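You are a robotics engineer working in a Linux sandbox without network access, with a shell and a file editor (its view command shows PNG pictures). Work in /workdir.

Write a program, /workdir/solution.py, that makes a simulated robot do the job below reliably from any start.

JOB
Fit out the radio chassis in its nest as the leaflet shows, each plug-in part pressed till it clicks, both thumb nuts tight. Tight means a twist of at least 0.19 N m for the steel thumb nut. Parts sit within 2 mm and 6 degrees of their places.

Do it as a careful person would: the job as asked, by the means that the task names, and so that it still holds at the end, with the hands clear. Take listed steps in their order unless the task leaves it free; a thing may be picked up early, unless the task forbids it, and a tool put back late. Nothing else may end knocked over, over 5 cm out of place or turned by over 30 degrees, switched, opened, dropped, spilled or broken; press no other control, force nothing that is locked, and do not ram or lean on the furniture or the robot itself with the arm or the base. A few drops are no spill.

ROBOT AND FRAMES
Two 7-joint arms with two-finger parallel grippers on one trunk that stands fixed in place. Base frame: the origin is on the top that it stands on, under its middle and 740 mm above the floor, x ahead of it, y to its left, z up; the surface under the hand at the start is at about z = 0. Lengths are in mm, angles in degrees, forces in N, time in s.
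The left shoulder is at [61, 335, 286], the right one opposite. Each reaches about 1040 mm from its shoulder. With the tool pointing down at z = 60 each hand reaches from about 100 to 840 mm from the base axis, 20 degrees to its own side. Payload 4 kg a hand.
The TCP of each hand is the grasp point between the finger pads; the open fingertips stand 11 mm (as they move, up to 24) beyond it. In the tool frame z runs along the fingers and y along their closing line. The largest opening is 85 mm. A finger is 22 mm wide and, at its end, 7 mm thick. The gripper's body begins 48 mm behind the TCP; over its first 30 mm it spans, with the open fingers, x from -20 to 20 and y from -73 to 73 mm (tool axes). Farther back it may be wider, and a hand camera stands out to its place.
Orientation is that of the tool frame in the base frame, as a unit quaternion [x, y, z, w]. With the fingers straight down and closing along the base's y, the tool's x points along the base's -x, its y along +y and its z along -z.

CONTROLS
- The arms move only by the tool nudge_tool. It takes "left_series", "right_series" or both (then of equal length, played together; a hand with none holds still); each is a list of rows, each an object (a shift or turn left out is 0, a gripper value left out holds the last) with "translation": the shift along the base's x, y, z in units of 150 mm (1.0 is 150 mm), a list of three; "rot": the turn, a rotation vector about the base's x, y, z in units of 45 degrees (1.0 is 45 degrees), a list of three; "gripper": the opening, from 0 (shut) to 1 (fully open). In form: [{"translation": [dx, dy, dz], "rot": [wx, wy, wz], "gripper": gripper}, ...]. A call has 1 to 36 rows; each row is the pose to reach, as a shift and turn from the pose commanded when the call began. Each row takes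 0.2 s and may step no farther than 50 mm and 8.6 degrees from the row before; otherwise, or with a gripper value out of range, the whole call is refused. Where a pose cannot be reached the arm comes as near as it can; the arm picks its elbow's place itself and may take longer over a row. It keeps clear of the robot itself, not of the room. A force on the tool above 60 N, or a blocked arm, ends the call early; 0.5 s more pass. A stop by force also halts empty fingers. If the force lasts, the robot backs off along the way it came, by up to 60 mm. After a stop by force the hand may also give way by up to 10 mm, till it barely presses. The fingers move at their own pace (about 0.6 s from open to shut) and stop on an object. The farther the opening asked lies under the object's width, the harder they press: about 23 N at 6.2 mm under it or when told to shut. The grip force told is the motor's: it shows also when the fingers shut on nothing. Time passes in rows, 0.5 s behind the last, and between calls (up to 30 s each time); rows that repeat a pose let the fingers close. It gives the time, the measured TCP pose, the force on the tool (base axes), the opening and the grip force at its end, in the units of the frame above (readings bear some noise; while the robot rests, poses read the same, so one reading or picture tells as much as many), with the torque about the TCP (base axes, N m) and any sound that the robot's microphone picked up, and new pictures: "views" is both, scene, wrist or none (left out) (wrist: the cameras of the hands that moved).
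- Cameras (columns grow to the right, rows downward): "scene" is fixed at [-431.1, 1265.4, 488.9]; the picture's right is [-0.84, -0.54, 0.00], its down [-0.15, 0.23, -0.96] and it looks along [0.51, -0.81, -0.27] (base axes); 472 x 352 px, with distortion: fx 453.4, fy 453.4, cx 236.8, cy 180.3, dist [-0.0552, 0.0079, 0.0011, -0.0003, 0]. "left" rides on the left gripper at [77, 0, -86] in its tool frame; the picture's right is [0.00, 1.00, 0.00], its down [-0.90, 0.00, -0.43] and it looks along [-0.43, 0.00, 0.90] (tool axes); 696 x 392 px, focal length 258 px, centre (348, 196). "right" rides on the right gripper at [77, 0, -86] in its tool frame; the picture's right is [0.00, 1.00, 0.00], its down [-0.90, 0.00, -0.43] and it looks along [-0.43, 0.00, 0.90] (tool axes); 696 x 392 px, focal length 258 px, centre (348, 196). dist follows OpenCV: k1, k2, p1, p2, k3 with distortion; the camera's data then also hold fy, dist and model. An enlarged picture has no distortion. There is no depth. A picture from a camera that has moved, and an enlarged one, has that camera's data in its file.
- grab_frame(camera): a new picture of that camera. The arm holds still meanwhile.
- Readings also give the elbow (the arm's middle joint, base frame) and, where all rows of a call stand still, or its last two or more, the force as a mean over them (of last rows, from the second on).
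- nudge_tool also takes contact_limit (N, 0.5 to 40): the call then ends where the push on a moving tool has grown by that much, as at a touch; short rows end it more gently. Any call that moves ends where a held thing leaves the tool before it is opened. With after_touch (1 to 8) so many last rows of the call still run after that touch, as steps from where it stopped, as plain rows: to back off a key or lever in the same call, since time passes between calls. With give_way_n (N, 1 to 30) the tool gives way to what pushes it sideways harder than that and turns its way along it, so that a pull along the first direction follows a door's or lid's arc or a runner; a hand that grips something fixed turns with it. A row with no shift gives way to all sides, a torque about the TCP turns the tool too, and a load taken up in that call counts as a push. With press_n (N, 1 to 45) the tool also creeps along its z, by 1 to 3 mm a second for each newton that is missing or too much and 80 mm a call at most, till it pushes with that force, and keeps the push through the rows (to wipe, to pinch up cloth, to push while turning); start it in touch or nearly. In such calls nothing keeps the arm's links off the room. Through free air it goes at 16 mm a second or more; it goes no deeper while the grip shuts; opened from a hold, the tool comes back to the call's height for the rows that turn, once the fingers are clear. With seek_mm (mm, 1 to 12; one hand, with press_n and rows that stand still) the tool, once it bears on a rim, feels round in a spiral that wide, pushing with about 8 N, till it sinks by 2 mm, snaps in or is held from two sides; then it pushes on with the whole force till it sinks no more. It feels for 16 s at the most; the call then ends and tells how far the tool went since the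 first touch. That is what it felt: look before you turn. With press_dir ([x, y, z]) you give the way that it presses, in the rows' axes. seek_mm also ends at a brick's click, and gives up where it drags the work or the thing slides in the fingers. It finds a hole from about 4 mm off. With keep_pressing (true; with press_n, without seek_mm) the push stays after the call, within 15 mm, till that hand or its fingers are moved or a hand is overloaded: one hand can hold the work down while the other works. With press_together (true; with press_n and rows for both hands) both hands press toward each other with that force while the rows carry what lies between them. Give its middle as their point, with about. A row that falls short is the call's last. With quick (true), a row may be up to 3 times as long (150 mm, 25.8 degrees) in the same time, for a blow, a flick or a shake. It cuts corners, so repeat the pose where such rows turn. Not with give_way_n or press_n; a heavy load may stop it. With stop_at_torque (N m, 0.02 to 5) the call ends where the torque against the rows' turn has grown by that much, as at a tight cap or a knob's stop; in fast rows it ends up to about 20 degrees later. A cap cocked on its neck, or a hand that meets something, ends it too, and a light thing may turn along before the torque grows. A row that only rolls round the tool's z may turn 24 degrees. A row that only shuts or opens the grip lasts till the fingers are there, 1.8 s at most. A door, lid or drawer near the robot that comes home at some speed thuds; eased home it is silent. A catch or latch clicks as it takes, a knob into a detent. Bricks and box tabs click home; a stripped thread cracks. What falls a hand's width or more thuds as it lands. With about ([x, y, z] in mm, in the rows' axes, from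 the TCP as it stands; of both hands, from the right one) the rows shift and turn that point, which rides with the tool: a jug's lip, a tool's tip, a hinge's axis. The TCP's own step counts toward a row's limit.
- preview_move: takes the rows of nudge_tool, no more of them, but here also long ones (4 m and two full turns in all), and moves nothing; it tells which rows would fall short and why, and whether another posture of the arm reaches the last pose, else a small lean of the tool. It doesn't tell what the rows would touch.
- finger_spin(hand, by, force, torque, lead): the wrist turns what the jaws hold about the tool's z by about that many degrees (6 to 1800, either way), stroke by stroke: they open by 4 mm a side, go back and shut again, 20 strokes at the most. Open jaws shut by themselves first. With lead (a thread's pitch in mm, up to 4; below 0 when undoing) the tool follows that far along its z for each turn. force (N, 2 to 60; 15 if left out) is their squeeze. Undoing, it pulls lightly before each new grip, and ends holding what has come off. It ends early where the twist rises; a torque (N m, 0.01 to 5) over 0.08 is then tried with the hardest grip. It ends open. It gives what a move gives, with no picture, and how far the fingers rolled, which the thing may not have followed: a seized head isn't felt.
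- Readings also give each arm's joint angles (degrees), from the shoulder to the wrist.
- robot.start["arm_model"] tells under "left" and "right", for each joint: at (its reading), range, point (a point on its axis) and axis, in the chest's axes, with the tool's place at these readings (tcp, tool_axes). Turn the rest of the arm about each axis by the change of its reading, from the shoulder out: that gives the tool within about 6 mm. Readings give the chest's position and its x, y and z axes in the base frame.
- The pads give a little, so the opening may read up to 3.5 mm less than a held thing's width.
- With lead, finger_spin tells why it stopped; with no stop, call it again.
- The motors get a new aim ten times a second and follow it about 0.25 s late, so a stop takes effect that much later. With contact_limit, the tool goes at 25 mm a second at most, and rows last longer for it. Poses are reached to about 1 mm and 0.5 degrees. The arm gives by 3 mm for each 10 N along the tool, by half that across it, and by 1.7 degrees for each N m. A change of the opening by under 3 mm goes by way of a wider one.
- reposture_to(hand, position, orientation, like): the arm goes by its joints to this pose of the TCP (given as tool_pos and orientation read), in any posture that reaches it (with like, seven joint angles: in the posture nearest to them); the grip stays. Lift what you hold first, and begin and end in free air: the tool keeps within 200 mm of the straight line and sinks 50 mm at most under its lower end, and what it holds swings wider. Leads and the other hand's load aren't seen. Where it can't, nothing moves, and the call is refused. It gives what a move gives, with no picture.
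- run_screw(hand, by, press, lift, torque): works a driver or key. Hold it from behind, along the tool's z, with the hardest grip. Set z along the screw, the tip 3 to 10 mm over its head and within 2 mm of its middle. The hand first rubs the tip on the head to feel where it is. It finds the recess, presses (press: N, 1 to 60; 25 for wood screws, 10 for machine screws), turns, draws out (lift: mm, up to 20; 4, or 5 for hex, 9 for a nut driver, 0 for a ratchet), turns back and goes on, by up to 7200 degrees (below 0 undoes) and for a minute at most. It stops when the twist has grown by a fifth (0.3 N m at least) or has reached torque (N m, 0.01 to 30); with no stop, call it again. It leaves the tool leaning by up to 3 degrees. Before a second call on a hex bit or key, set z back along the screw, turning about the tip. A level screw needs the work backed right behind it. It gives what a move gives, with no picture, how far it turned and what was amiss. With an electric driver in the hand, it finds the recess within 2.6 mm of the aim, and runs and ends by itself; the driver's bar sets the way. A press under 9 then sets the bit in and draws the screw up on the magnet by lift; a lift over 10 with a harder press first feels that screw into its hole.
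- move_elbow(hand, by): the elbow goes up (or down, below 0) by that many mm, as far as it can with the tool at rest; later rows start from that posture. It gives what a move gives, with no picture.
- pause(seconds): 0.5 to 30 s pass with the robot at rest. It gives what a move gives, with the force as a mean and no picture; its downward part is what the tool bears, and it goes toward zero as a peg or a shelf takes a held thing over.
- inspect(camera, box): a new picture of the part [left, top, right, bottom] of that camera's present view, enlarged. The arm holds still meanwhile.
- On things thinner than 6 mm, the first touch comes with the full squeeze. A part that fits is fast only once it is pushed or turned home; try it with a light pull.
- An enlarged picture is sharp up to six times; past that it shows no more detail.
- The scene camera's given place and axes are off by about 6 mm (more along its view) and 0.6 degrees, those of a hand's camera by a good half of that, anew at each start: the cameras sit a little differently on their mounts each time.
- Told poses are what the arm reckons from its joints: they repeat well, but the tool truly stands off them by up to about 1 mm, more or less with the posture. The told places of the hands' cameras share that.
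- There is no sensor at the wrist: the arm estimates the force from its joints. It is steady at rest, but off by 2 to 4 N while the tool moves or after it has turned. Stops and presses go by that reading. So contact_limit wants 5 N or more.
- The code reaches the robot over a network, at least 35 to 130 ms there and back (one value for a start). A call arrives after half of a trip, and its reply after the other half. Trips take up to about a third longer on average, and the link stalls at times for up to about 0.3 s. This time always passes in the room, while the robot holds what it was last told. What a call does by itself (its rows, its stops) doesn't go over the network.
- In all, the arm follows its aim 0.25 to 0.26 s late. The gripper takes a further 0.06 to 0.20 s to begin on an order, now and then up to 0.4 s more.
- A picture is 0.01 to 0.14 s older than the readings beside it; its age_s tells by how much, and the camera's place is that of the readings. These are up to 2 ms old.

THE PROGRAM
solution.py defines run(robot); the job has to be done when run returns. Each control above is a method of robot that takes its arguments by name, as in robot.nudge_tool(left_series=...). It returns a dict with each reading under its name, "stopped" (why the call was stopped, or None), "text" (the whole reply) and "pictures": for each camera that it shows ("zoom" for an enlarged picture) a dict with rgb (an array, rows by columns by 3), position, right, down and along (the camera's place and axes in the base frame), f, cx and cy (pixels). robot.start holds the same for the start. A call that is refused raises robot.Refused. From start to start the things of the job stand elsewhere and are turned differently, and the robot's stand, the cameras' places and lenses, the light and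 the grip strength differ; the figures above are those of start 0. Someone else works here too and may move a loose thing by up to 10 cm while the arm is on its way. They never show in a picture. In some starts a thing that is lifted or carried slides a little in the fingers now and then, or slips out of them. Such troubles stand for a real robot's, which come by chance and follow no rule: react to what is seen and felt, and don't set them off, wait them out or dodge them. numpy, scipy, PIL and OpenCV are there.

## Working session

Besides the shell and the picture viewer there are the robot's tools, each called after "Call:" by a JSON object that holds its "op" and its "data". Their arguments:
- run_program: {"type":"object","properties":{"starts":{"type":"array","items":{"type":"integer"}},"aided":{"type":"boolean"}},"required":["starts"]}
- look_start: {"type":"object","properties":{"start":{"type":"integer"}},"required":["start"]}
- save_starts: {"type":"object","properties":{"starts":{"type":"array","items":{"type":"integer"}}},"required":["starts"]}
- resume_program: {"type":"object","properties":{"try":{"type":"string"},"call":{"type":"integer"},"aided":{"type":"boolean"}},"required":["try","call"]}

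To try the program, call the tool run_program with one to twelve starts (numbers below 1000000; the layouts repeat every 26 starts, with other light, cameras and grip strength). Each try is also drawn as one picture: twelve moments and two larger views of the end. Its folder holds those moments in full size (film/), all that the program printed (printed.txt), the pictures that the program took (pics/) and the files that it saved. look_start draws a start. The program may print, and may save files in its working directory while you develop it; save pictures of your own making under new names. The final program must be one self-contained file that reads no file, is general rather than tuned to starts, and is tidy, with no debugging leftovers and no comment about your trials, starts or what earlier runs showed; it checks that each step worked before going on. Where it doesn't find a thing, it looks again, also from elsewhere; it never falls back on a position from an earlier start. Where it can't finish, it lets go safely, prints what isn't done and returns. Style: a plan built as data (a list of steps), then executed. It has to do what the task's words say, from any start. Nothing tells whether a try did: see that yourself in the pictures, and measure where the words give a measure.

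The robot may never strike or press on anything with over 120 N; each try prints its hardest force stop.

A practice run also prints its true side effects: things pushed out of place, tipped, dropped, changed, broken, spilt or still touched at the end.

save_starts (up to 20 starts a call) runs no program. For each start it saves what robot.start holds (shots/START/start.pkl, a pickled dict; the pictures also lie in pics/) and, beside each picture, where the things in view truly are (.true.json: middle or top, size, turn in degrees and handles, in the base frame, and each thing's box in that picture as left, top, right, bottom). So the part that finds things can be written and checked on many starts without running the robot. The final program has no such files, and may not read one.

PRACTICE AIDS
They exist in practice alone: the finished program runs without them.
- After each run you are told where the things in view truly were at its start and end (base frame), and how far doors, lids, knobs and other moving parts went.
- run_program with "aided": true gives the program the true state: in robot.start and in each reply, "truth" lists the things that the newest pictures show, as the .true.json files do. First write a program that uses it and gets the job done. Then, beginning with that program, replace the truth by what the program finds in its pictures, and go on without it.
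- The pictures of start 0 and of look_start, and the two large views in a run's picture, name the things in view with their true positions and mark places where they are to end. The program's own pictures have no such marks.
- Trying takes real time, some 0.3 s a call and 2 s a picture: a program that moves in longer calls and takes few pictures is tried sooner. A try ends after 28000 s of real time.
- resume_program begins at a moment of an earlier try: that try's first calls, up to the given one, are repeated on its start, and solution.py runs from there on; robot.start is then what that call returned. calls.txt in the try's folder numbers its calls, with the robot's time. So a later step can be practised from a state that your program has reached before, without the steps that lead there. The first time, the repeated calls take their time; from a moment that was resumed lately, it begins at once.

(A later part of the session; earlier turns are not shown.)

Call:
{"op": "run_program", "data": {"starts": [135,138,142,143,147,148,149,150,153,154,144,155], "aided": true}}

```text
start 135: the program ran to its end; ended at 1623 s after 612 calls; force stops 0; side effects: none; picture: runs/028_start135/film.png
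truly, at the start (base frame, mm): green main board middle [242.0, 332.0, 24.0], turned -90.0 degrees; white spacer middle [384.0, 474.0, 16.0], turned -126.0 degrees; white spacer middle [-15.0, 391.0, 16.0], turned 105.0 degrees; hold-down bridge middle [298.0, -162.0, 8.0], turned 100.0 degrees; brown power connector middle [268.0, 480.0, 12.0], turned -158.0 degrees; grey speaker connector middle [380.0, 130.0, 12.0], turned 156.0 degrees; yellow phone connector middle [367.0, 363.0, 12.0], turned 169.0 degrees; silver tuner middle [300.0, -332.0, 15.0], turned -94.0 degrees; black heat sink middle [482.0, -193.0, 13.0], turned 105.0 degrees; gold shield can middle [153.0, -412.0, 8.0], turned -136.0 degrees; orange relay middle [127.0, -287.0, 11.0], turned 153.0 degrees; orange relay middle [226.0, -169.0, 11.0], turned -17.0 degrees; red blade fuse middle [237.0, -81.0, 10.0], turned -180.0 degrees; green blade fuse middle [163.0, -75.0, 10.0], turned -166.0 degrees; steel thumb nut middle [407.0, 23.0, 9.0], turned 132.0 degrees; leaflet middle [555.0, 178.0, 133.0], turned -93.0 degrees
truly, at the end (base frame, mm): green main board middle [242.0, 111.0, 32.0], turned -90.0 degrees; white spacer middle [242.0, 181.0, 37.0], turned -111.0 degrees; white spacer middle [242.0, 37.0, 37.0], turned -17.0 degrees; hold-down bridge middle [242.0, 109.0, 61.0], turned 90.0 degrees; brown power connector middle [292.0, 156.0, 34.0], turned 90.0 degrees; grey speaker connector middle [292.0, 108.0, 34.0], turned 90.0 degrees; yellow phone connector middle [292.0, 64.0, 34.0], turned 89.0 degrees; silver tuner middle [242.0, 145.0, 37.0], turned -90.0 degrees; blue wireless module middle [242.0, 74.0, 37.0], turned 90.0 degrees; black heat sink middle [195.0, 167.0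, 35.0], turned -90.0 degrees; gold shield can middle [195.0, 125.0, 30.0], turned 90.0 degrees; orange relay middle [195.0, 71.0, 33.0], turned -180.0 degrees; orange relay middle [195.0, 95.0, 33.0], turned 0.0 degrees; red blade fuse middle [186.0, 44.0, 31.0], turned 90.0 degrees; green blade fuse middle [212.0, 44.0, 31.0], turned -90.0 degrees; steel thumb nut middle [242.0, 38.0, 66.0], turned 32.0 degrees
All parts are fitted and both thumb nuts are tight.
robot time 1622.8 real 1762 cpu 134

start 138: the program ran to its end; ended at 1417 s after 557 calls; force stops 0; side effects: none; picture: runs/028_start138/film.png
truly, at the start (base frame, mm): green main board middle [201.0, 486.0, 19.0], turned 0.0 degrees; white spacer middle [408.0, 516.0, 16.0], turned 146.0 degrees; white spacer middle [415.0, 309.0, 16.0], turned 144.0 degrees; hold-down bridge middle [352.0, -171.0, 8.0], turned 99.0 degrees; brown power connector middle [218.0, 690.0, 12.0], turned -161.0 degrees; grey speaker connector middle [464.0, 305.0, 12.0], turned 33.0 degrees; yellow phone connector middle [473.0, 468.0, 12.0], turned -46.0 degrees; silver tuner middle [201.0, -280.0, 15.0], turned 84.0 degrees; blue wireless module middle [268.0, -347.0, 15.0], turned -176.0 degrees; black heat sink middle [432.0, -154.0, 13.0], turned 141.0 degrees; gold shield can middle [382.0, -32.0, 8.0], turned 125.0 degrees; orange relay middle [385.0, 12.0, 11.0], turned -130.0 degrees; orange relay middle [281.0, -183.0, 11.0], turned -109.0 degrees; red blade fuse middle [103.0, 14.0, 10.0], turned -92.0 degrees; green blade fuse middle [523.0, -234.0, 10.0], turned -160.0 degrees; steel thumb nut middle [139.0, -186.0, 9.0], turned -103.0 degrees
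truly, at the end (base frame, mm): green main board middle [292.0, 160.0, 32.0], turned -90.0 degrees; white spacer middle [292.0, 88.0, 37.0], turned 57.0 degrees; white spacer middle [293.0, 232.0, 37.0], turned 114.0 degrees; hold-down bridge middle [292.0, 160.0, 61.0], turned 90.0 degrees; brown power connector middle [342.0, 206.0, 34.0], turned 91.0 degrees; grey speaker connector middle [342.0, 158.0, 34.0], turned 90.0 degrees; yellow phone connector middle [342.0, 114.0, 34.0], turned -90.0 degrees; silver tuner middle [292.0, 194.0, 37.0], turned -90.0 degrees; blue wireless module middle [292.0, 123.0, 37.0], turned -90.0 degrees; black heat sink middle [245.0, 216.0, 35.0], turned -90.0 degrees; gold shield can middle [245.0, 174.0, 30.0], turned 89.0 degrees; orange relay middle [245.0, 144.0, 33.0], turned -90.0 degrees; orange relay middle [245.0, 120.0, 33.0], turned -90.0 degrees; red blade fuse middle [236.0, 93.0, 31.0], turned -90.0 degrees; green blade fuse middle [262.0, 93.0, 31.0], turned -90.0 degrees; steel thumb nut middle [292.0, 88.0, 66.0], turned -105.0 degrees
All parts are fitted and both thumb nuts are tight.
robot time 1416.6 real 1581 cpu 138

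start 142: the program ran to its end; ended at 1264 s after 599 calls; force stops 0; side effects: board spacer0 on the floor; picture: runs/028_start142/film.png
truly, at the start (base frame, mm): green main board middle [234.0, 194.0, 24.0], turned 27.0 degrees; white spacer middle [-29.0, 369.0, 16.0], turned 60.0 degrees; hold-down bridge middle [365.0, -131.0, 8.0], turned 81.0 degrees; brown power connector middle [-66.0, 269.0, 12.0], turned 17.0 degrees; grey speaker connector middle [367.0, 176.0, 12.0], turned 109.0 degrees; yellow phone connector middle [338.0, 399.0, 12.0], turned 142.0 degrees; silver tuner middle [269.0, -214.0, 15.0], turned -136.0 degrees; blue wireless module middle [185.0, -285.0, 15.0], turned -106.0 degrees; black heat sink middle [370.0, -291.0, 13.0], turned -8.0 degrees; gold shield can middle [368.0, 43.0, 8.0], turned -143.0 degrees; orange relay middle [-63.0, -419.0, 11.0], turned 6.0 degrees; orange relay middle [258.0, -460.0, 11.0], turned -156.0 degrees; red blade fuse middle [223.0, -508.0, 10.0], turned 90.0 degrees; green blade fuse middle [248.0, -292.0, 10.0], turned 128.0 degrees; steel thumb nut middle [305.0, -134.0, 9.0], turned 77.0 degrees; steel thumb nut middle [209.0, -366.0, 9.0], turned 72.0 degrees
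truly, at the end (base frame, mm): green main board middle [192.0, -40.0, 32.0], turned -90.0 degrees; white spacer middle [192.0, 32.0, 38.0], turned -114.0 degrees; hold-down bridge middle [365.0, -131.0, 8.0], turned 81.0 degrees; brown power connector middle [242.0, 6.0, 34.0], turned -90.0 degrees; grey speaker connector middle [242.0, -42.0, 34.0], turned 90.0 degrees; yellow phone connector middle [242.0, -86.0, 34.0], turned 90.0 degrees; silver tuner middle [192.0, -6.0, 37.0], turned -90.0 degrees; blue wireless module middle [192.0, -77.0, 37.0], turned -90.0 degrees; black heat sink middle [145.0, 16.0, 35.0], turned -90.0 degrees; gold shield can middle [145.0, -26.0, 30.0], turned 90.0 degrees; orange relay middle [145.0, -80.0, 33.0], turned 0.0 degrees; orange relay middle [145.0, -56.0, 33.0], turned 0.0 degrees; red blade fuse middle [136.0, -107.0, 31.0], turned -90.0 degrees; green blade fuse middle [162.0, -107.0, 31.0], turned 90.0 degrees; steel thumb nut middle [305.0, -134.0, 9.0], turned 77.0 degrees; steel thumb nut middle [209.0, -366.0, 9.0], turned 72.0 degrees
Stopped: the white spacer is nowhere to be seen. Not done: second spacer onto its stud; bridge onto the spacers; first thumb nut tight; second thumb nut tight
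robot time 1264.3 real 1439 cpu 187

start 143: the program ran to its end; ended at 1303 s after 472 calls; force stops 0; side effects: none; picture: runs/028_start143/film.png
truly, at the start (base frame, mm): green main board middle [358.0, 405.0, 23.0], turned -168.0 degrees; white spacer middle [435.0, 232.0, 16.0], turned 149.0 degrees; white spacer middle [177.0, 465.0, 16.0], turned 148.0 degrees; hold-down bridge middle [413.0, -105.0, 8.0], turned -77.0 degrees; brown power connector middle [198.0, 551.0, 12.0], turned -136.0 degrees; grey speaker connector middle [506.0, 494.0, 12.0], turned 160.0 degrees; yellow phone connector middle [247.0, 536.0, 12.0], turned 103.0 degrees; silver tuner middle [448.0, -305.0, 15.0], turned 59.0 degrees; blue wireless module middle [425.0, 44.0, 15.0], turned -139.0 degrees; black heat sink middle [331.0, -380.0, 13.0], turned 144.0 degrees; gold shield can middle [456.0, 173.0, 8.0], turned 95.0 degrees; orange relay middle [342.0, -146.0, 11.0], turned 131.0 degrees; orange relay middle [293.0, -131.0, 11.0], turned 121.0 degrees; green blade fuse middle [462.0, -12.0, 10.0], turned 89.0 degrees; steel thumb nut middle [205.0, -131.0, 9.0], turned 28.0 degrees; steel thumb nut middle [314.0, 10.0, 9.0], turned -43.0 degrees
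truly, at the end (base frame, mm): green main board middle [292.0, 160.0, 32.0], turned -90.0 degrees; white spacer middle [292.0, 233.0, 37.0], turned 117.0 degrees; white spacer middle [292.0, 87.0, 37.0], turned 147.0 degrees; hold-down bridge middle [292.0, 161.0, 61.0], turned -91.0 degrees; brown power connector middle [342.0, 206.0, 34.0], turned 90.0 degrees; grey speaker connector middle [342.0, 158.0, 34.0], turned 90.0 degrees; yellow phone connector middle [342.0, 114.0, 34.0], turned 90.0 degrees; silver tuner middle [292.0, 194.0, 37.0], turned 90.0 degrees; blue wireless module middle [292.0, 123.0, 37.0], turned -91.0 degrees; black heat sink middle [245.0, 216.0, 35.0], turned 90.0 degrees; gold shield can middle [245.0, 174.0, 30.0], turned 90.0 degrees; orange relay middle [245.0, 144.0, 33.0], turned 179.0 degrees; orange relay middle [245.0, 120.0, 33.0], turned -180.0 degrees; red blade fuse middle [236.0, 93.0, 31.0], turned -90.0 degrees; green blade fuse middle [262.0, 93.0, 31.0], turned 90.0 degrees; steel thumb nut middle [292.0, 88.0, 66.0], turned 17.0 degrees
All parts are fitted and both thumb nuts are tight.
robot time 1303.2 real 1456 cpu 117

start 147: the program ran to its end; ended at 1442 s after 516 calls; force stops 0; side effects: none; picture: runs/028_start147/film.png
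truly, at the start (base frame, mm): green main board middle [320.0, 351.0, 23.0], turned 5.0 degrees; white spacer middle [141.0, 596.0, 16.0], turned 105.0 degrees; white spacer middle [247.0, 516.0, 16.0], turned 56.0 degrees; hold-down bridge middle [314.0, -102.0, 8.0], turned 106.0 degrees; brown power connector middle [328.0, 562.0, 12.0], turned -119.0 degrees; grey speaker connector middle [122.0, 487.0, 12.0], turned -8.0 degrees; yellow phone connector middle [307.0, 647.0, 12.0], turned -87.0 degrees; silver tuner middle [470.0, -216.0, 15.0], turned 152.0 degrees; blue wireless module middle [229.0, -315.0, 15.0], turned 127.0 degrees; orange relay middle [431.0, 88.0, 11.0], turned -127.0 degrees; red blade fuse middle [247.0, -159.0, 10.0], turned -172.0 degrees; green blade fuse middle [381.0, -158.0, 10.0], turned 154.0 degrees; steel thumb nut middle [420.0, -90.0, 9.0], turned -140.0 degrees; leaflet middle [573.0, 160.0, 133.0], turned -90.0 degrees
truly, at the end (base frame, mm): green main board middle [292.0, 159.0, 32.0], turned -90.0 degrees; white spacer middle [292.0, 87.0, 37.0], turned 17.0 degrees; white spacer middle [292.0, 231.0, 37.0], turned -3.0 degrees; hold-down bridge middle [292.0, 160.0, 61.0], turned 90.0 degrees; brown power connector middle [342.0, 206.0, 34.0], turned 90.0 degrees; grey speaker connector middle [342.0, 158.0, 34.0], turned 90.0 degrees; yellow phone connector middle [342.0, 113.0, 34.0], turned -90.0 degrees; silver tuner middle [292.0, 193.0, 37.0], turned -89.0 degrees; blue wireless module middle [292.0, 122.0, 37.0], turned 90.0 degrees; black heat sink middle [245.0, 215.0, 35.0], turned -90.0 degrees; gold shield can middle [245.0, 173.0, 30.0], turned -90.0 degrees; orange relay middle [245.0, 119.0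, 33.0], turned -179.0 degrees; orange relay middle [245.0, 143.0, 33.0], turned -180.0 degrees; red blade fuse middle [236.0, 92.0, 31.0], turned -90.0 degrees; green blade fuse middle [262.0, 92.0, 31.0], turned 90.0 degrees; steel thumb nut middle [292.0, 88.0, 66.0], turned -151.0 degrees
truly, parts that move: brown mailer right inner wall turns from 90 (shut) to 0 (open) degrees: 0 at the start, 0 to 0 on the way, 0 at the end
All parts are fitted and both thumb nuts are tight.
robot time 1442.2 real 1623 cpu 146

start 148: the program ran to its end; ended at 1283 s after 472 calls; force stops 0; side effects: none; picture: runs/028_start148/film.png
truly, at the start (base frame, mm): green main board middle [340.0, 382.0, 24.0], turned 138.0 degrees; white spacer middle [153.0, 405.0, 16.0], turned -11.0 degrees; white spacer middle [297.0, 653.0, 16.0], turned -20.0 degrees; hold-down bridge middle [450.0, 90.0, 8.0], turned -103.0 degrees; brown power connector middle [472.0, 225.0, 12.0], turned 57.0 degrees; grey speaker connector middle [71.0, 450.0, 12.0], turned 120.0 degrees; yellow phone connector middle [160.0, 604.0, 12.0], turned -128.0 degrees; silver tuner middle [103.0, -247.0, 15.0], turned 51.0 degrees; blue wireless module middle [514.0, -103.0, 15.0], turned 176.0 degrees; gold shield can middle [267.0, 2.0, 8.0], turned -173.0 degrees; red blade fuse middle [314.0, -167.0, 10.0], turned 110.0 degrees; green blade fuse middle [478.0, -149.0, 10.0], turned 44.0 degrees; steel thumb nut middle [257.0, -161.0, 9.0], turned -56.0 degrees; steel thumb nut middle [364.0, -54.0, 9.0], turned -3.0 degrees; leaflet middle [610.0, 149.0, 133.0], turned -91.0 degrees
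truly, at the end (base frame, mm): green main board middle [292.0, 160.0, 32.0], turned -90.0 degrees; white spacer middle [292.0, 88.0, 37.0], turned 82.0 degrees; white spacer middle [292.0, 232.0, 37.0], turned -51.0 degrees; hold-down bridge middle [292.0, 160.0, 61.0], turned -90.0 degrees; brown power connector middle [342.0, 206.0, 34.0], turned 90.0 degrees; grey speaker connector middle [342.0, 158.0, 34.0], turned 90.0 degrees; yellow phone connector middle [342.0, 114.0, 34.0], turned 90.0 degrees; silver tuner middle [292.0, 194.0, 37.0], turned -90.0 degrees; blue wireless module middle [292.0, 123.0, 37.0], turned -90.0 degrees; black heat sink middle [245.0, 217.0, 35.0], turned 90.0 degrees; gold shield can middle [245.0, 175.0, 30.0], turned -90.0 degrees; orange relay middle [245.0, 145.0, 33.0], turned 0.0 degrees; orange relay middle [245.0, 121.0, 33.0], turned 0.0 degrees; red blade fuse middle [236.0, 94.0, 31.0], turned 90.0 degrees; green blade fuse middle [262.0, 94.0, 31.0], turned 90.0 degrees; steel thumb nut middle [292.0, 88.0, 66.0], turned -47.0 degrees
truly, parts that move: brown mailer right inner wall turns from 90 (shut) to 0 (open) degrees: 0 at the start, 0 to 0 on the way, 0 at the end
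All parts are fitted and both thumb nuts are tight.
robot time 1283.4 real 1491 cpu 114

start 149: the program ran to its end; ended at 1297 s after 464 calls; force stops 0; side effects: none; picture: runs/028_start149/film.png
truly, at the start (base frame, mm): green main board middle [248.0, 408.0, 24.0], turned -47.0 degrees; white spacer middle [455.0, 227.0, 16.0], turned 102.0 degrees; white spacer middle [508.0, 469.0, 16.0], turned -169.0 degrees; hold-down bridge middle [209.0, -27.0, 8.0], turned 10.0 degrees; brown power connector middle [426.0, 429.0, 12.0], turned 31.0 degrees; grey speaker connector middle [281.0, 565.0, 12.0], turned 80.0 degrees; yellow phone connector middle [337.0, 579.0, 12.0], turned 67.0 degrees; silver tuner middle [427.0, 86.0, 15.0], turned -130.0 degrees; blue wireless module middle [263.0, -188.0, 15.0], turned 147.0 degrees; gold shield can middle [418.0, 183.0, 8.0], turned 2.0 degrees; orange relay middle [178.0, 150.0, 11.0], turned -40.0 degrees; orange relay middle [411.0, -276.0, 11.0], turned -168.0 degrees; steel thumb nut middle [417.0, -124.0, 9.0], turned 136.0 degrees; steel thumb nut middle [363.0, -65.0, 9.0], turned 9.0 degrees; leaflet middle [583.0, 114.0, 133.0], turned -90.0 degrees
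truly, at the end (base frame, mm): green main board middle [292.0, 160.0, 32.0], turned -90.0 degrees; white spacer middle [292.0, 232.0, 37.0], turned 132.0 degrees; white spacer middle [292.0, 88.0, 37.0], turned 130.0 degrees; hold-down bridge middle [292.0, 160.0, 61.0], turned 90.0 degrees; brown power connector middle [342.0, 206.0, 34.0], turned -90.0 degrees; grey speaker connector middle [342.0, 158.0, 34.0], turned 90.0 degrees; yellow phone connector middle [342.0, 114.0, 34.0], turned -90.0 degrees; silver tuner middle [292.0, 194.0, 37.0], turned -90.0 degrees; blue wireless module middle [292.0, 123.0, 37.0], turned -90.0 degrees; black heat sink middle [245.0, 216.0, 35.0], turned -90.0 degrees; gold shield can middle [245.0, 174.0, 30.0], turned 90.0 degrees; orange relay middle [245.0, 144.0, 33.0], turned 0.0 degrees; orange relay middle [245.0, 120.0, 33.0], turned -90.0 degrees; red blade fuse middle [236.0, 93.0, 31.0], turned 90.0 degrees; green blade fuse middle [262.0, 93.0, 31.0], turned -90.0 degrees; steel thumb nut middle [292.0, 88.0, 66.0], turned 163.0 degrees
All parts are fitted and both thumb nuts are tight.
robot time 1297.3 real 1464 cpu 102

start 150: the program ran to its end; ended at 1242 s after 459 calls; force stops 0; side effects: none; picture: runs/028_start150/film.png
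truly, at the start (base frame, mm): green main board middle [316.0, 384.0, 24.0], turned -62.0 degrees; white spacer middle [456.0, 333.0, 16.0], turned 80.0 degrees; white spacer middle [455.0, 513.0, 16.0], turned 90.0 degrees; hold-down bridge middle [81.0, 151.0, 8.0], turned -34.0 degrees; brown power connector middle [432.0, 148.0, 12.0], turned -94.0 degrees; grey speaker connector middle [404.0, 239.0, 12.0], turned 51.0 degrees; yellow phone connector middle [455.0, 378.0, 12.0], turned -63.0 degrees; silver tuner middle [150.0, -40.0, 15.0], turned -10.0 degrees; blue wireless module middle [438.0, -251.0, 15.0], turned -161.0 degrees; black heat sink middle [333.0, -215.0, 13.0], turned -180.0 degrees; gold shield can middle [261.0, -106.0, 8.0], turned -147.0 degrees; orange relay middle [118.0, -195.0, 11.0], turned 84.0 degrees; orange relay middle [150.0, -99.0, 11.0], turned -177.0 degrees; red blade fuse middle [222.0, -210.0, 10.0], turned 65.0 degrees; green blade fuse middle [235.0, 16.0, 10.0], turned -140.0 degrees; steel thumb nut middle [384.0, -4.0, 9.0], turned -7.0 degrees
truly, at the end (base frame, mm): green main board middle [292.0, 160.0, 32.0], turned -90.0 degrees; white spacer middle [292.0, 88.0, 37.0], turned 37.0 degrees; hold-down bridge middle [292.0, 160.0, 61.0], turned -90.0 degrees; brown power connector middle [341.0, 206.0, 34.0], turned -90.0 degrees; grey speaker connector middle [342.0, 158.0, 34.0], turned 91.0 degrees; yellow phone connector middle [342.0, 114.0, 35.0], turned -90.0 degrees; blue wireless module middle [292.0, 123.0, 37.0], turned -90.0 degrees; black heat sink middle [244.0, 216.0, 35.0], turned 90.0 degrees; gold shield can middle [245.0, 174.0, 30.0], turned -90.0 degrees; orange relay middle [245.0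, 120.0, 33.0], turned 180.0 degrees; orange relay middle [245.0, 144.0, 33.0], turned -180.0 degrees; red blade fuse middle [236.0, 93.0, 31.0], turned 90.0 degrees; green blade fuse middle [262.0, 93.0, 31.0], turned -90.0 degrees; steel thumb nut middle [292.0, 88.0, 66.0], turned 75.0 degrees; leaflet middle [623.0, 166.0, 133.0], turned -90.0 degrees
All parts are fitted and both thumb nuts are tight.
robot time 1242.2 real 1412 cpu 91

start 153: the program ran to its end; ended at 1292 s after 468 calls; force stops 0; side effects: none; picture: runs/028_start153/film.png
truly, at the start (base frame, mm): green main board middle [242.0, 332.0, 24.0], turned -90.0 degrees; white spacer middle [436.0, 546.0, 16.0], turned -125.0 degrees; white spacer middle [207.0, 546.0, 16.0], turned 156.0 degrees; hold-down bridge middle [238.0, -39.0, 8.0], turned -11.0 degrees; brown power connector middle [104.0, 525.0, 12.0], turned -91.0 degrees; grey speaker connector middle [37.0, 439.0, 12.0], turned -91.0 degrees; yellow phone connector middle [378.0, 418.0, 12.0], turned 146.0 degrees; silver tuner middle [163.0, -164.0, 15.0], turned -10.0 degrees; blue wireless module middle [408.0, -209.0, 15.0], turned -59.0 degrees; black heat sink middle [158.0, -106.0, 13.0], turned 43.0 degrees; gold shield can middle [116.0, 129.0, 8.0], turned 97.0 degrees; orange relay middle [387.0, -112.0, 11.0], turned 172.0 degrees; red blade fuse middle [362.0, -207.0, 10.0], turned -99.0 degrees; steel thumb nut middle [371.0, 82.0, 9.0], turned -91.0 degrees; steel thumb nut middle [383.0, 209.0, 9.0], turned -170.0 degrees; leaflet middle [555.0, 151.0, 133.0], turned -96.0 degrees
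truly, at the end (base frame, mm): green main board middle [242.0, 109.0, 32.0], turned -90.0 degrees; white spacer middle [242.0, 181.0, 37.0], turned -156.0 degrees; white spacer middle [242.0, 38.0, 37.0], turned 66.0 degrees; hold-down bridge middle [242.0, 109.0, 61.0], turned -90.0 degrees; brown power connector middle [292.0, 156.0, 34.0], turned 90.0 degrees; grey speaker connector middle [292.0, 108.0, 34.0], turned -90.0 degrees; yellow phone connector middle [293.0, 64.0, 35.0], turned 90.0 degrees; silver tuner middle [242.0, 143.0, 37.0], turned 90.0 degrees; blue wireless module middle [242.0, 72.0, 37.0], turned -90.0 degrees; black heat sink middle [195.0, 165.0, 35.0], turned 90.0 degrees; gold shield can middle [195.0, 123.0, 30.0], turned 90.0 degrees; orange relay middle [195.0, 93.0, 33.0], turned 180.0 degrees; orange relay middle [195.0, 69.0, 33.0], turned -90.0 degrees; red blade fuse middle [187.0, 42.0, 31.0], turned -90.0 degrees; green blade fuse middle [213.0, 42.0, 31.0], turned -90.0 degrees; steel thumb nut middle [242.0, 38.0, 66.0], turned 124.0 degrees
All parts are fitted and both thumb nuts are tight.
robot time 1292.5 real 1481 cpu 101

start 154: the program ran to its end; ended at 1106 s after 403 calls; force stops 0; side effects: none; picture: runs/028_start154/film.png
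truly, at the start (base frame, mm): green main board middle [268.0, 338.0, 24.0], turned 0.0 degrees; white spacer middle [292.0, 646.0, 16.0], turned 39.0 degrees; white spacer middle [393.0, 355.0, 16.0], turned 5.0 degrees; hold-down bridge middle [457.0, 184.0, 8.0], turned 91.0 degrees; brown power connector middle [411.0, 494.0, 12.0], turned -136.0 degrees; grey speaker connector middle [175.0, 471.0, 12.0], turned -120.0 degrees; yellow phone connector middle [371.0, 556.0, 12.0], turned 86.0 degrees; silver tuner middle [443.0, -59.0, 15.0], turned 26.0 degrees; blue wireless module middle [199.0, -11.0, 15.0], turned 177.0 degrees; black heat sink middle [275.0, -329.0, 13.0], turned 63.0 degrees; gold shield can middle [382.0, -20.0, 8.0], turned 76.0 degrees; orange relay middle [426.0, -158.0, 11.0], turned 96.0 degrees; orange relay middle [422.0, -290.0, 11.0], turned -169.0 degrees; red blade fuse middle [267.0, -164.0, 10.0], turned -91.0 degrees; green blade fuse middle [351.0, -269.0, 10.0], turned 59.0 degrees; steel thumb nut middle [514.0, -87.0, 9.0], turned -98.0 degrees
truly, at the end (base frame, mm): green main board middle [292.0, 160.0, 32.0], turned -90.0 degrees; white spacer middle [292.0, 88.0, 37.0], turned -20.0 degrees; white spacer middle [292.0, 231.0, 37.0], turned -24.0 degrees; hold-down bridge middle [293.0, 159.0, 61.0], turned 90.0 degrees; brown power connector middle [342.0, 206.0, 34.0], turned 89.0 degrees; grey speaker connector middle [342.0, 158.0, 34.0], turned 89.0 degrees; yellow phone connector middle [342.0, 114.0, 34.0], turned 89.0 degrees; silver tuner middle [292.0, 194.0, 37.0], turned 89.0 degrees; blue wireless module middle [292.0, 123.0, 37.0], turned 90.0 degrees; black heat sink middle [245.0, 217.0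, 35.0], turned -91.0 degrees; gold shield can middle [245.0, 175.0, 30.0], turned 90.0 degrees; orange relay middle [245.0, 145.0, 33.0], turned 180.0 degrees; orange relay middle [245.0, 121.0, 33.0], turned -90.0 degrees; red blade fuse middle [236.0, 94.0, 31.0], turned -91.0 degrees; green blade fuse middle [262.0, 94.0, 31.0], turned 89.0 degrees; steel thumb nut middle [292.0, 232.0, 66.0], turned -101.0 degrees
All parts are fitted and both thumb nuts are tight.
robot time 1105.7 real 1272 cpu 71

start 144: the program ran to its end; ended at 1707 s after 638 calls; force stops 0; side effects: none; picture: runs/028_start144/film.png
truly, at the start (base frame, mm): green main board middle [100.0, 130.0, 12.0], turned -19.0 degrees; white spacer middle [-170.0, 129.0, 16.0], turned -11.0 degrees; white spacer middle [-64.0, -249.0, 16.0], turned -95.0 degrees; hold-down bridge middle [255.0, -541.0, 8.0], turned 135.0 degrees; brown power connector middle [-78.0, 53.0, 12.0], turned -160.0 degrees; grey speaker connector middle [-26.0, -180.0, 12.0], turned -23.0 degrees; yellow phone connector middle [47.0, -203.0, 12.0], turned 147.0 degrees; silver tuner middle [423.0, -303.0, 15.0], turned 110.0 degrees; blue wireless module middle [366.0, -405.0, 15.0], turned -141.0 degrees; black heat sink middle [681.0, -404.0, 13.0], turned -75.0 degrees; gold shield can middle [608.0, -467.0, 8.0], turned 69.0 degrees; orange relay middle [381.0, -464.0, 11.0], turned 148.0 degrees; orange relay middle [385.0, -151.0, 11.0], turned 171.0 degrees; red blade fuse middle [536.0, -337.0, 10.0], turned 54.0 degrees; green blade fuse middle [417.0, -508.0, 10.0], turned -77.0 degrees; steel thumb nut middle [383.0, -332.0, 9.0], turned -61.0 degrees
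truly, at the end (base frame, mm): green main board middle [235.0, -246.0, 32.0], turned -45.0 degrees; white spacer middle [183.0, -195.0, 37.0], turned 26.0 degrees; white spacer middle [285.0, -297.0, 37.0], turned -50.0 degrees; hold-down bridge middle [234.0, -246.0, 61.0], turned 135.0 degrees; brown power connector middle [238.0, -179.0, 34.0], turned 135.0 degrees; grey speaker connector middle [272.0, -213.0, 34.0], turned -46.0 degrees; yellow phone connector middle [303.0, -244.0, 34.0], turned 135.0 degrees; silver tuner middle [211.0, -222.0, 37.0], turned 134.0 degrees; blue wireless module middle [261.0, -273.0, 37.0], turned 135.0 degrees; black heat sink middle [162.0, -240.0, 35.0], turned 135.0 degrees; gold shield can middle [192.0, -270.0, 30.0], turned -45.0 degrees; orange relay middle [230.0, -308.0, 33.0], turned 44.0 degrees; orange relay middle [213.0, -291.0, 34.0], turned 134.0 degrees; red blade fuse middle [242.0, -333.0, 31.0], turned 135.0 degrees; green blade fuse middle [261.0, -315.0, 31.0], turned -45.0 degrees; steel thumb nut middle [184.0, -195.0, 66.0], turned -109.0 degrees
All parts are fitted and both thumb nuts are tight.
robot time 1706.6 real 1834 cpu 150

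start 155: the program ran to its end; ended at 1459 s after 535 calls; force stops 0; side effects: none; picture: runs/028_start155/film.png
truly, at the start (base frame, mm): green main board middle [264.0, 184.0, 22.0], turned 93.0 degrees; white spacer middle [128.0, 289.0, 16.0], turned 119.0 degrees; white spacer middle [153.0, 337.0, 16.0], turned -113.0 degrees; hold-down bridge middle [254.0, -188.0, 8.0], turned 18.0 degrees; brown power connector middle [275.0, 317.0, 12.0], turned 19.0 degrees; grey speaker connector middle [355.0, 359.0, 12.0], turned -34.0 degrees; yellow phone connector middle [193.0, 341.0, 12.0], turned 159.0 degrees; silver tuner middle [167.0, -377.0, 15.0], turned -112.0 degrees; black heat sink middle [408.0, -458.0, 13.0], turned -104.0 degrees; gold shield can middle [333.0, -337.0, 8.0], turned 156.0 degrees; orange relay middle [342.0, 8.0, 11.0], turned -16.0 degrees; orange relay middle [13.0, -500.0, 11.0], turned 135.0 degrees; green blade fuse middle [338.0, -284.0, 10.0], turned -92.0 degrees; steel thumb nut middle [359.0, -417.0, 9.0], turned 1.0 degrees; leaflet middle [498.0, -21.0, 133.0], turned -98.0 degrees
truly, at the end (base frame, mm): green main board middle [192.0, -39.0, 32.0], turned -90.0 degrees; white spacer middle [192.0, -113.0, 37.0], turned 179.0 degrees; white spacer middle [193.0, 32.0, 37.0], turned -23.0 degrees; hold-down bridge middle [193.0, -41.0, 61.0], turned -90.0 degrees; brown power connector middle [242.0, 6.0, 34.0], turned 90.0 degrees; grey speaker connector middle [242.0, -42.0, 34.0], turned -90.0 degrees; yellow phone connector middle [242.0, -86.0, 34.0], turned -90.0 degrees; silver tuner middle [192.0, -5.0, 37.0], turned 90.0 degrees; blue wireless module middle [192.0,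 -76.0, 37.0], turned 90.0 degrees; black heat sink middle [145.0, 17.0, 35.0], turned 90.0 degrees; gold shield can middle [145.0, -25.0, 30.0], turned -90.0 degrees; orange relay middle [145.0, -55.0, 33.0], turned 0.0 degrees; orange relay middle [145.0, -79.0, 33.0], turned 90.0 degrees; red blade fuse middle [136.0, -106.0, 31.0], turned 90.0 degrees; green blade fuse middle [162.0, -106.0, 31.0], turned -90.0 degrees; steel thumb nut middle [192.0, -112.0, 66.0], turned -35.0 degrees
All parts are fitted and both thumb nuts are tight.
robot time 1459.2 real 1591 cpu 136
```

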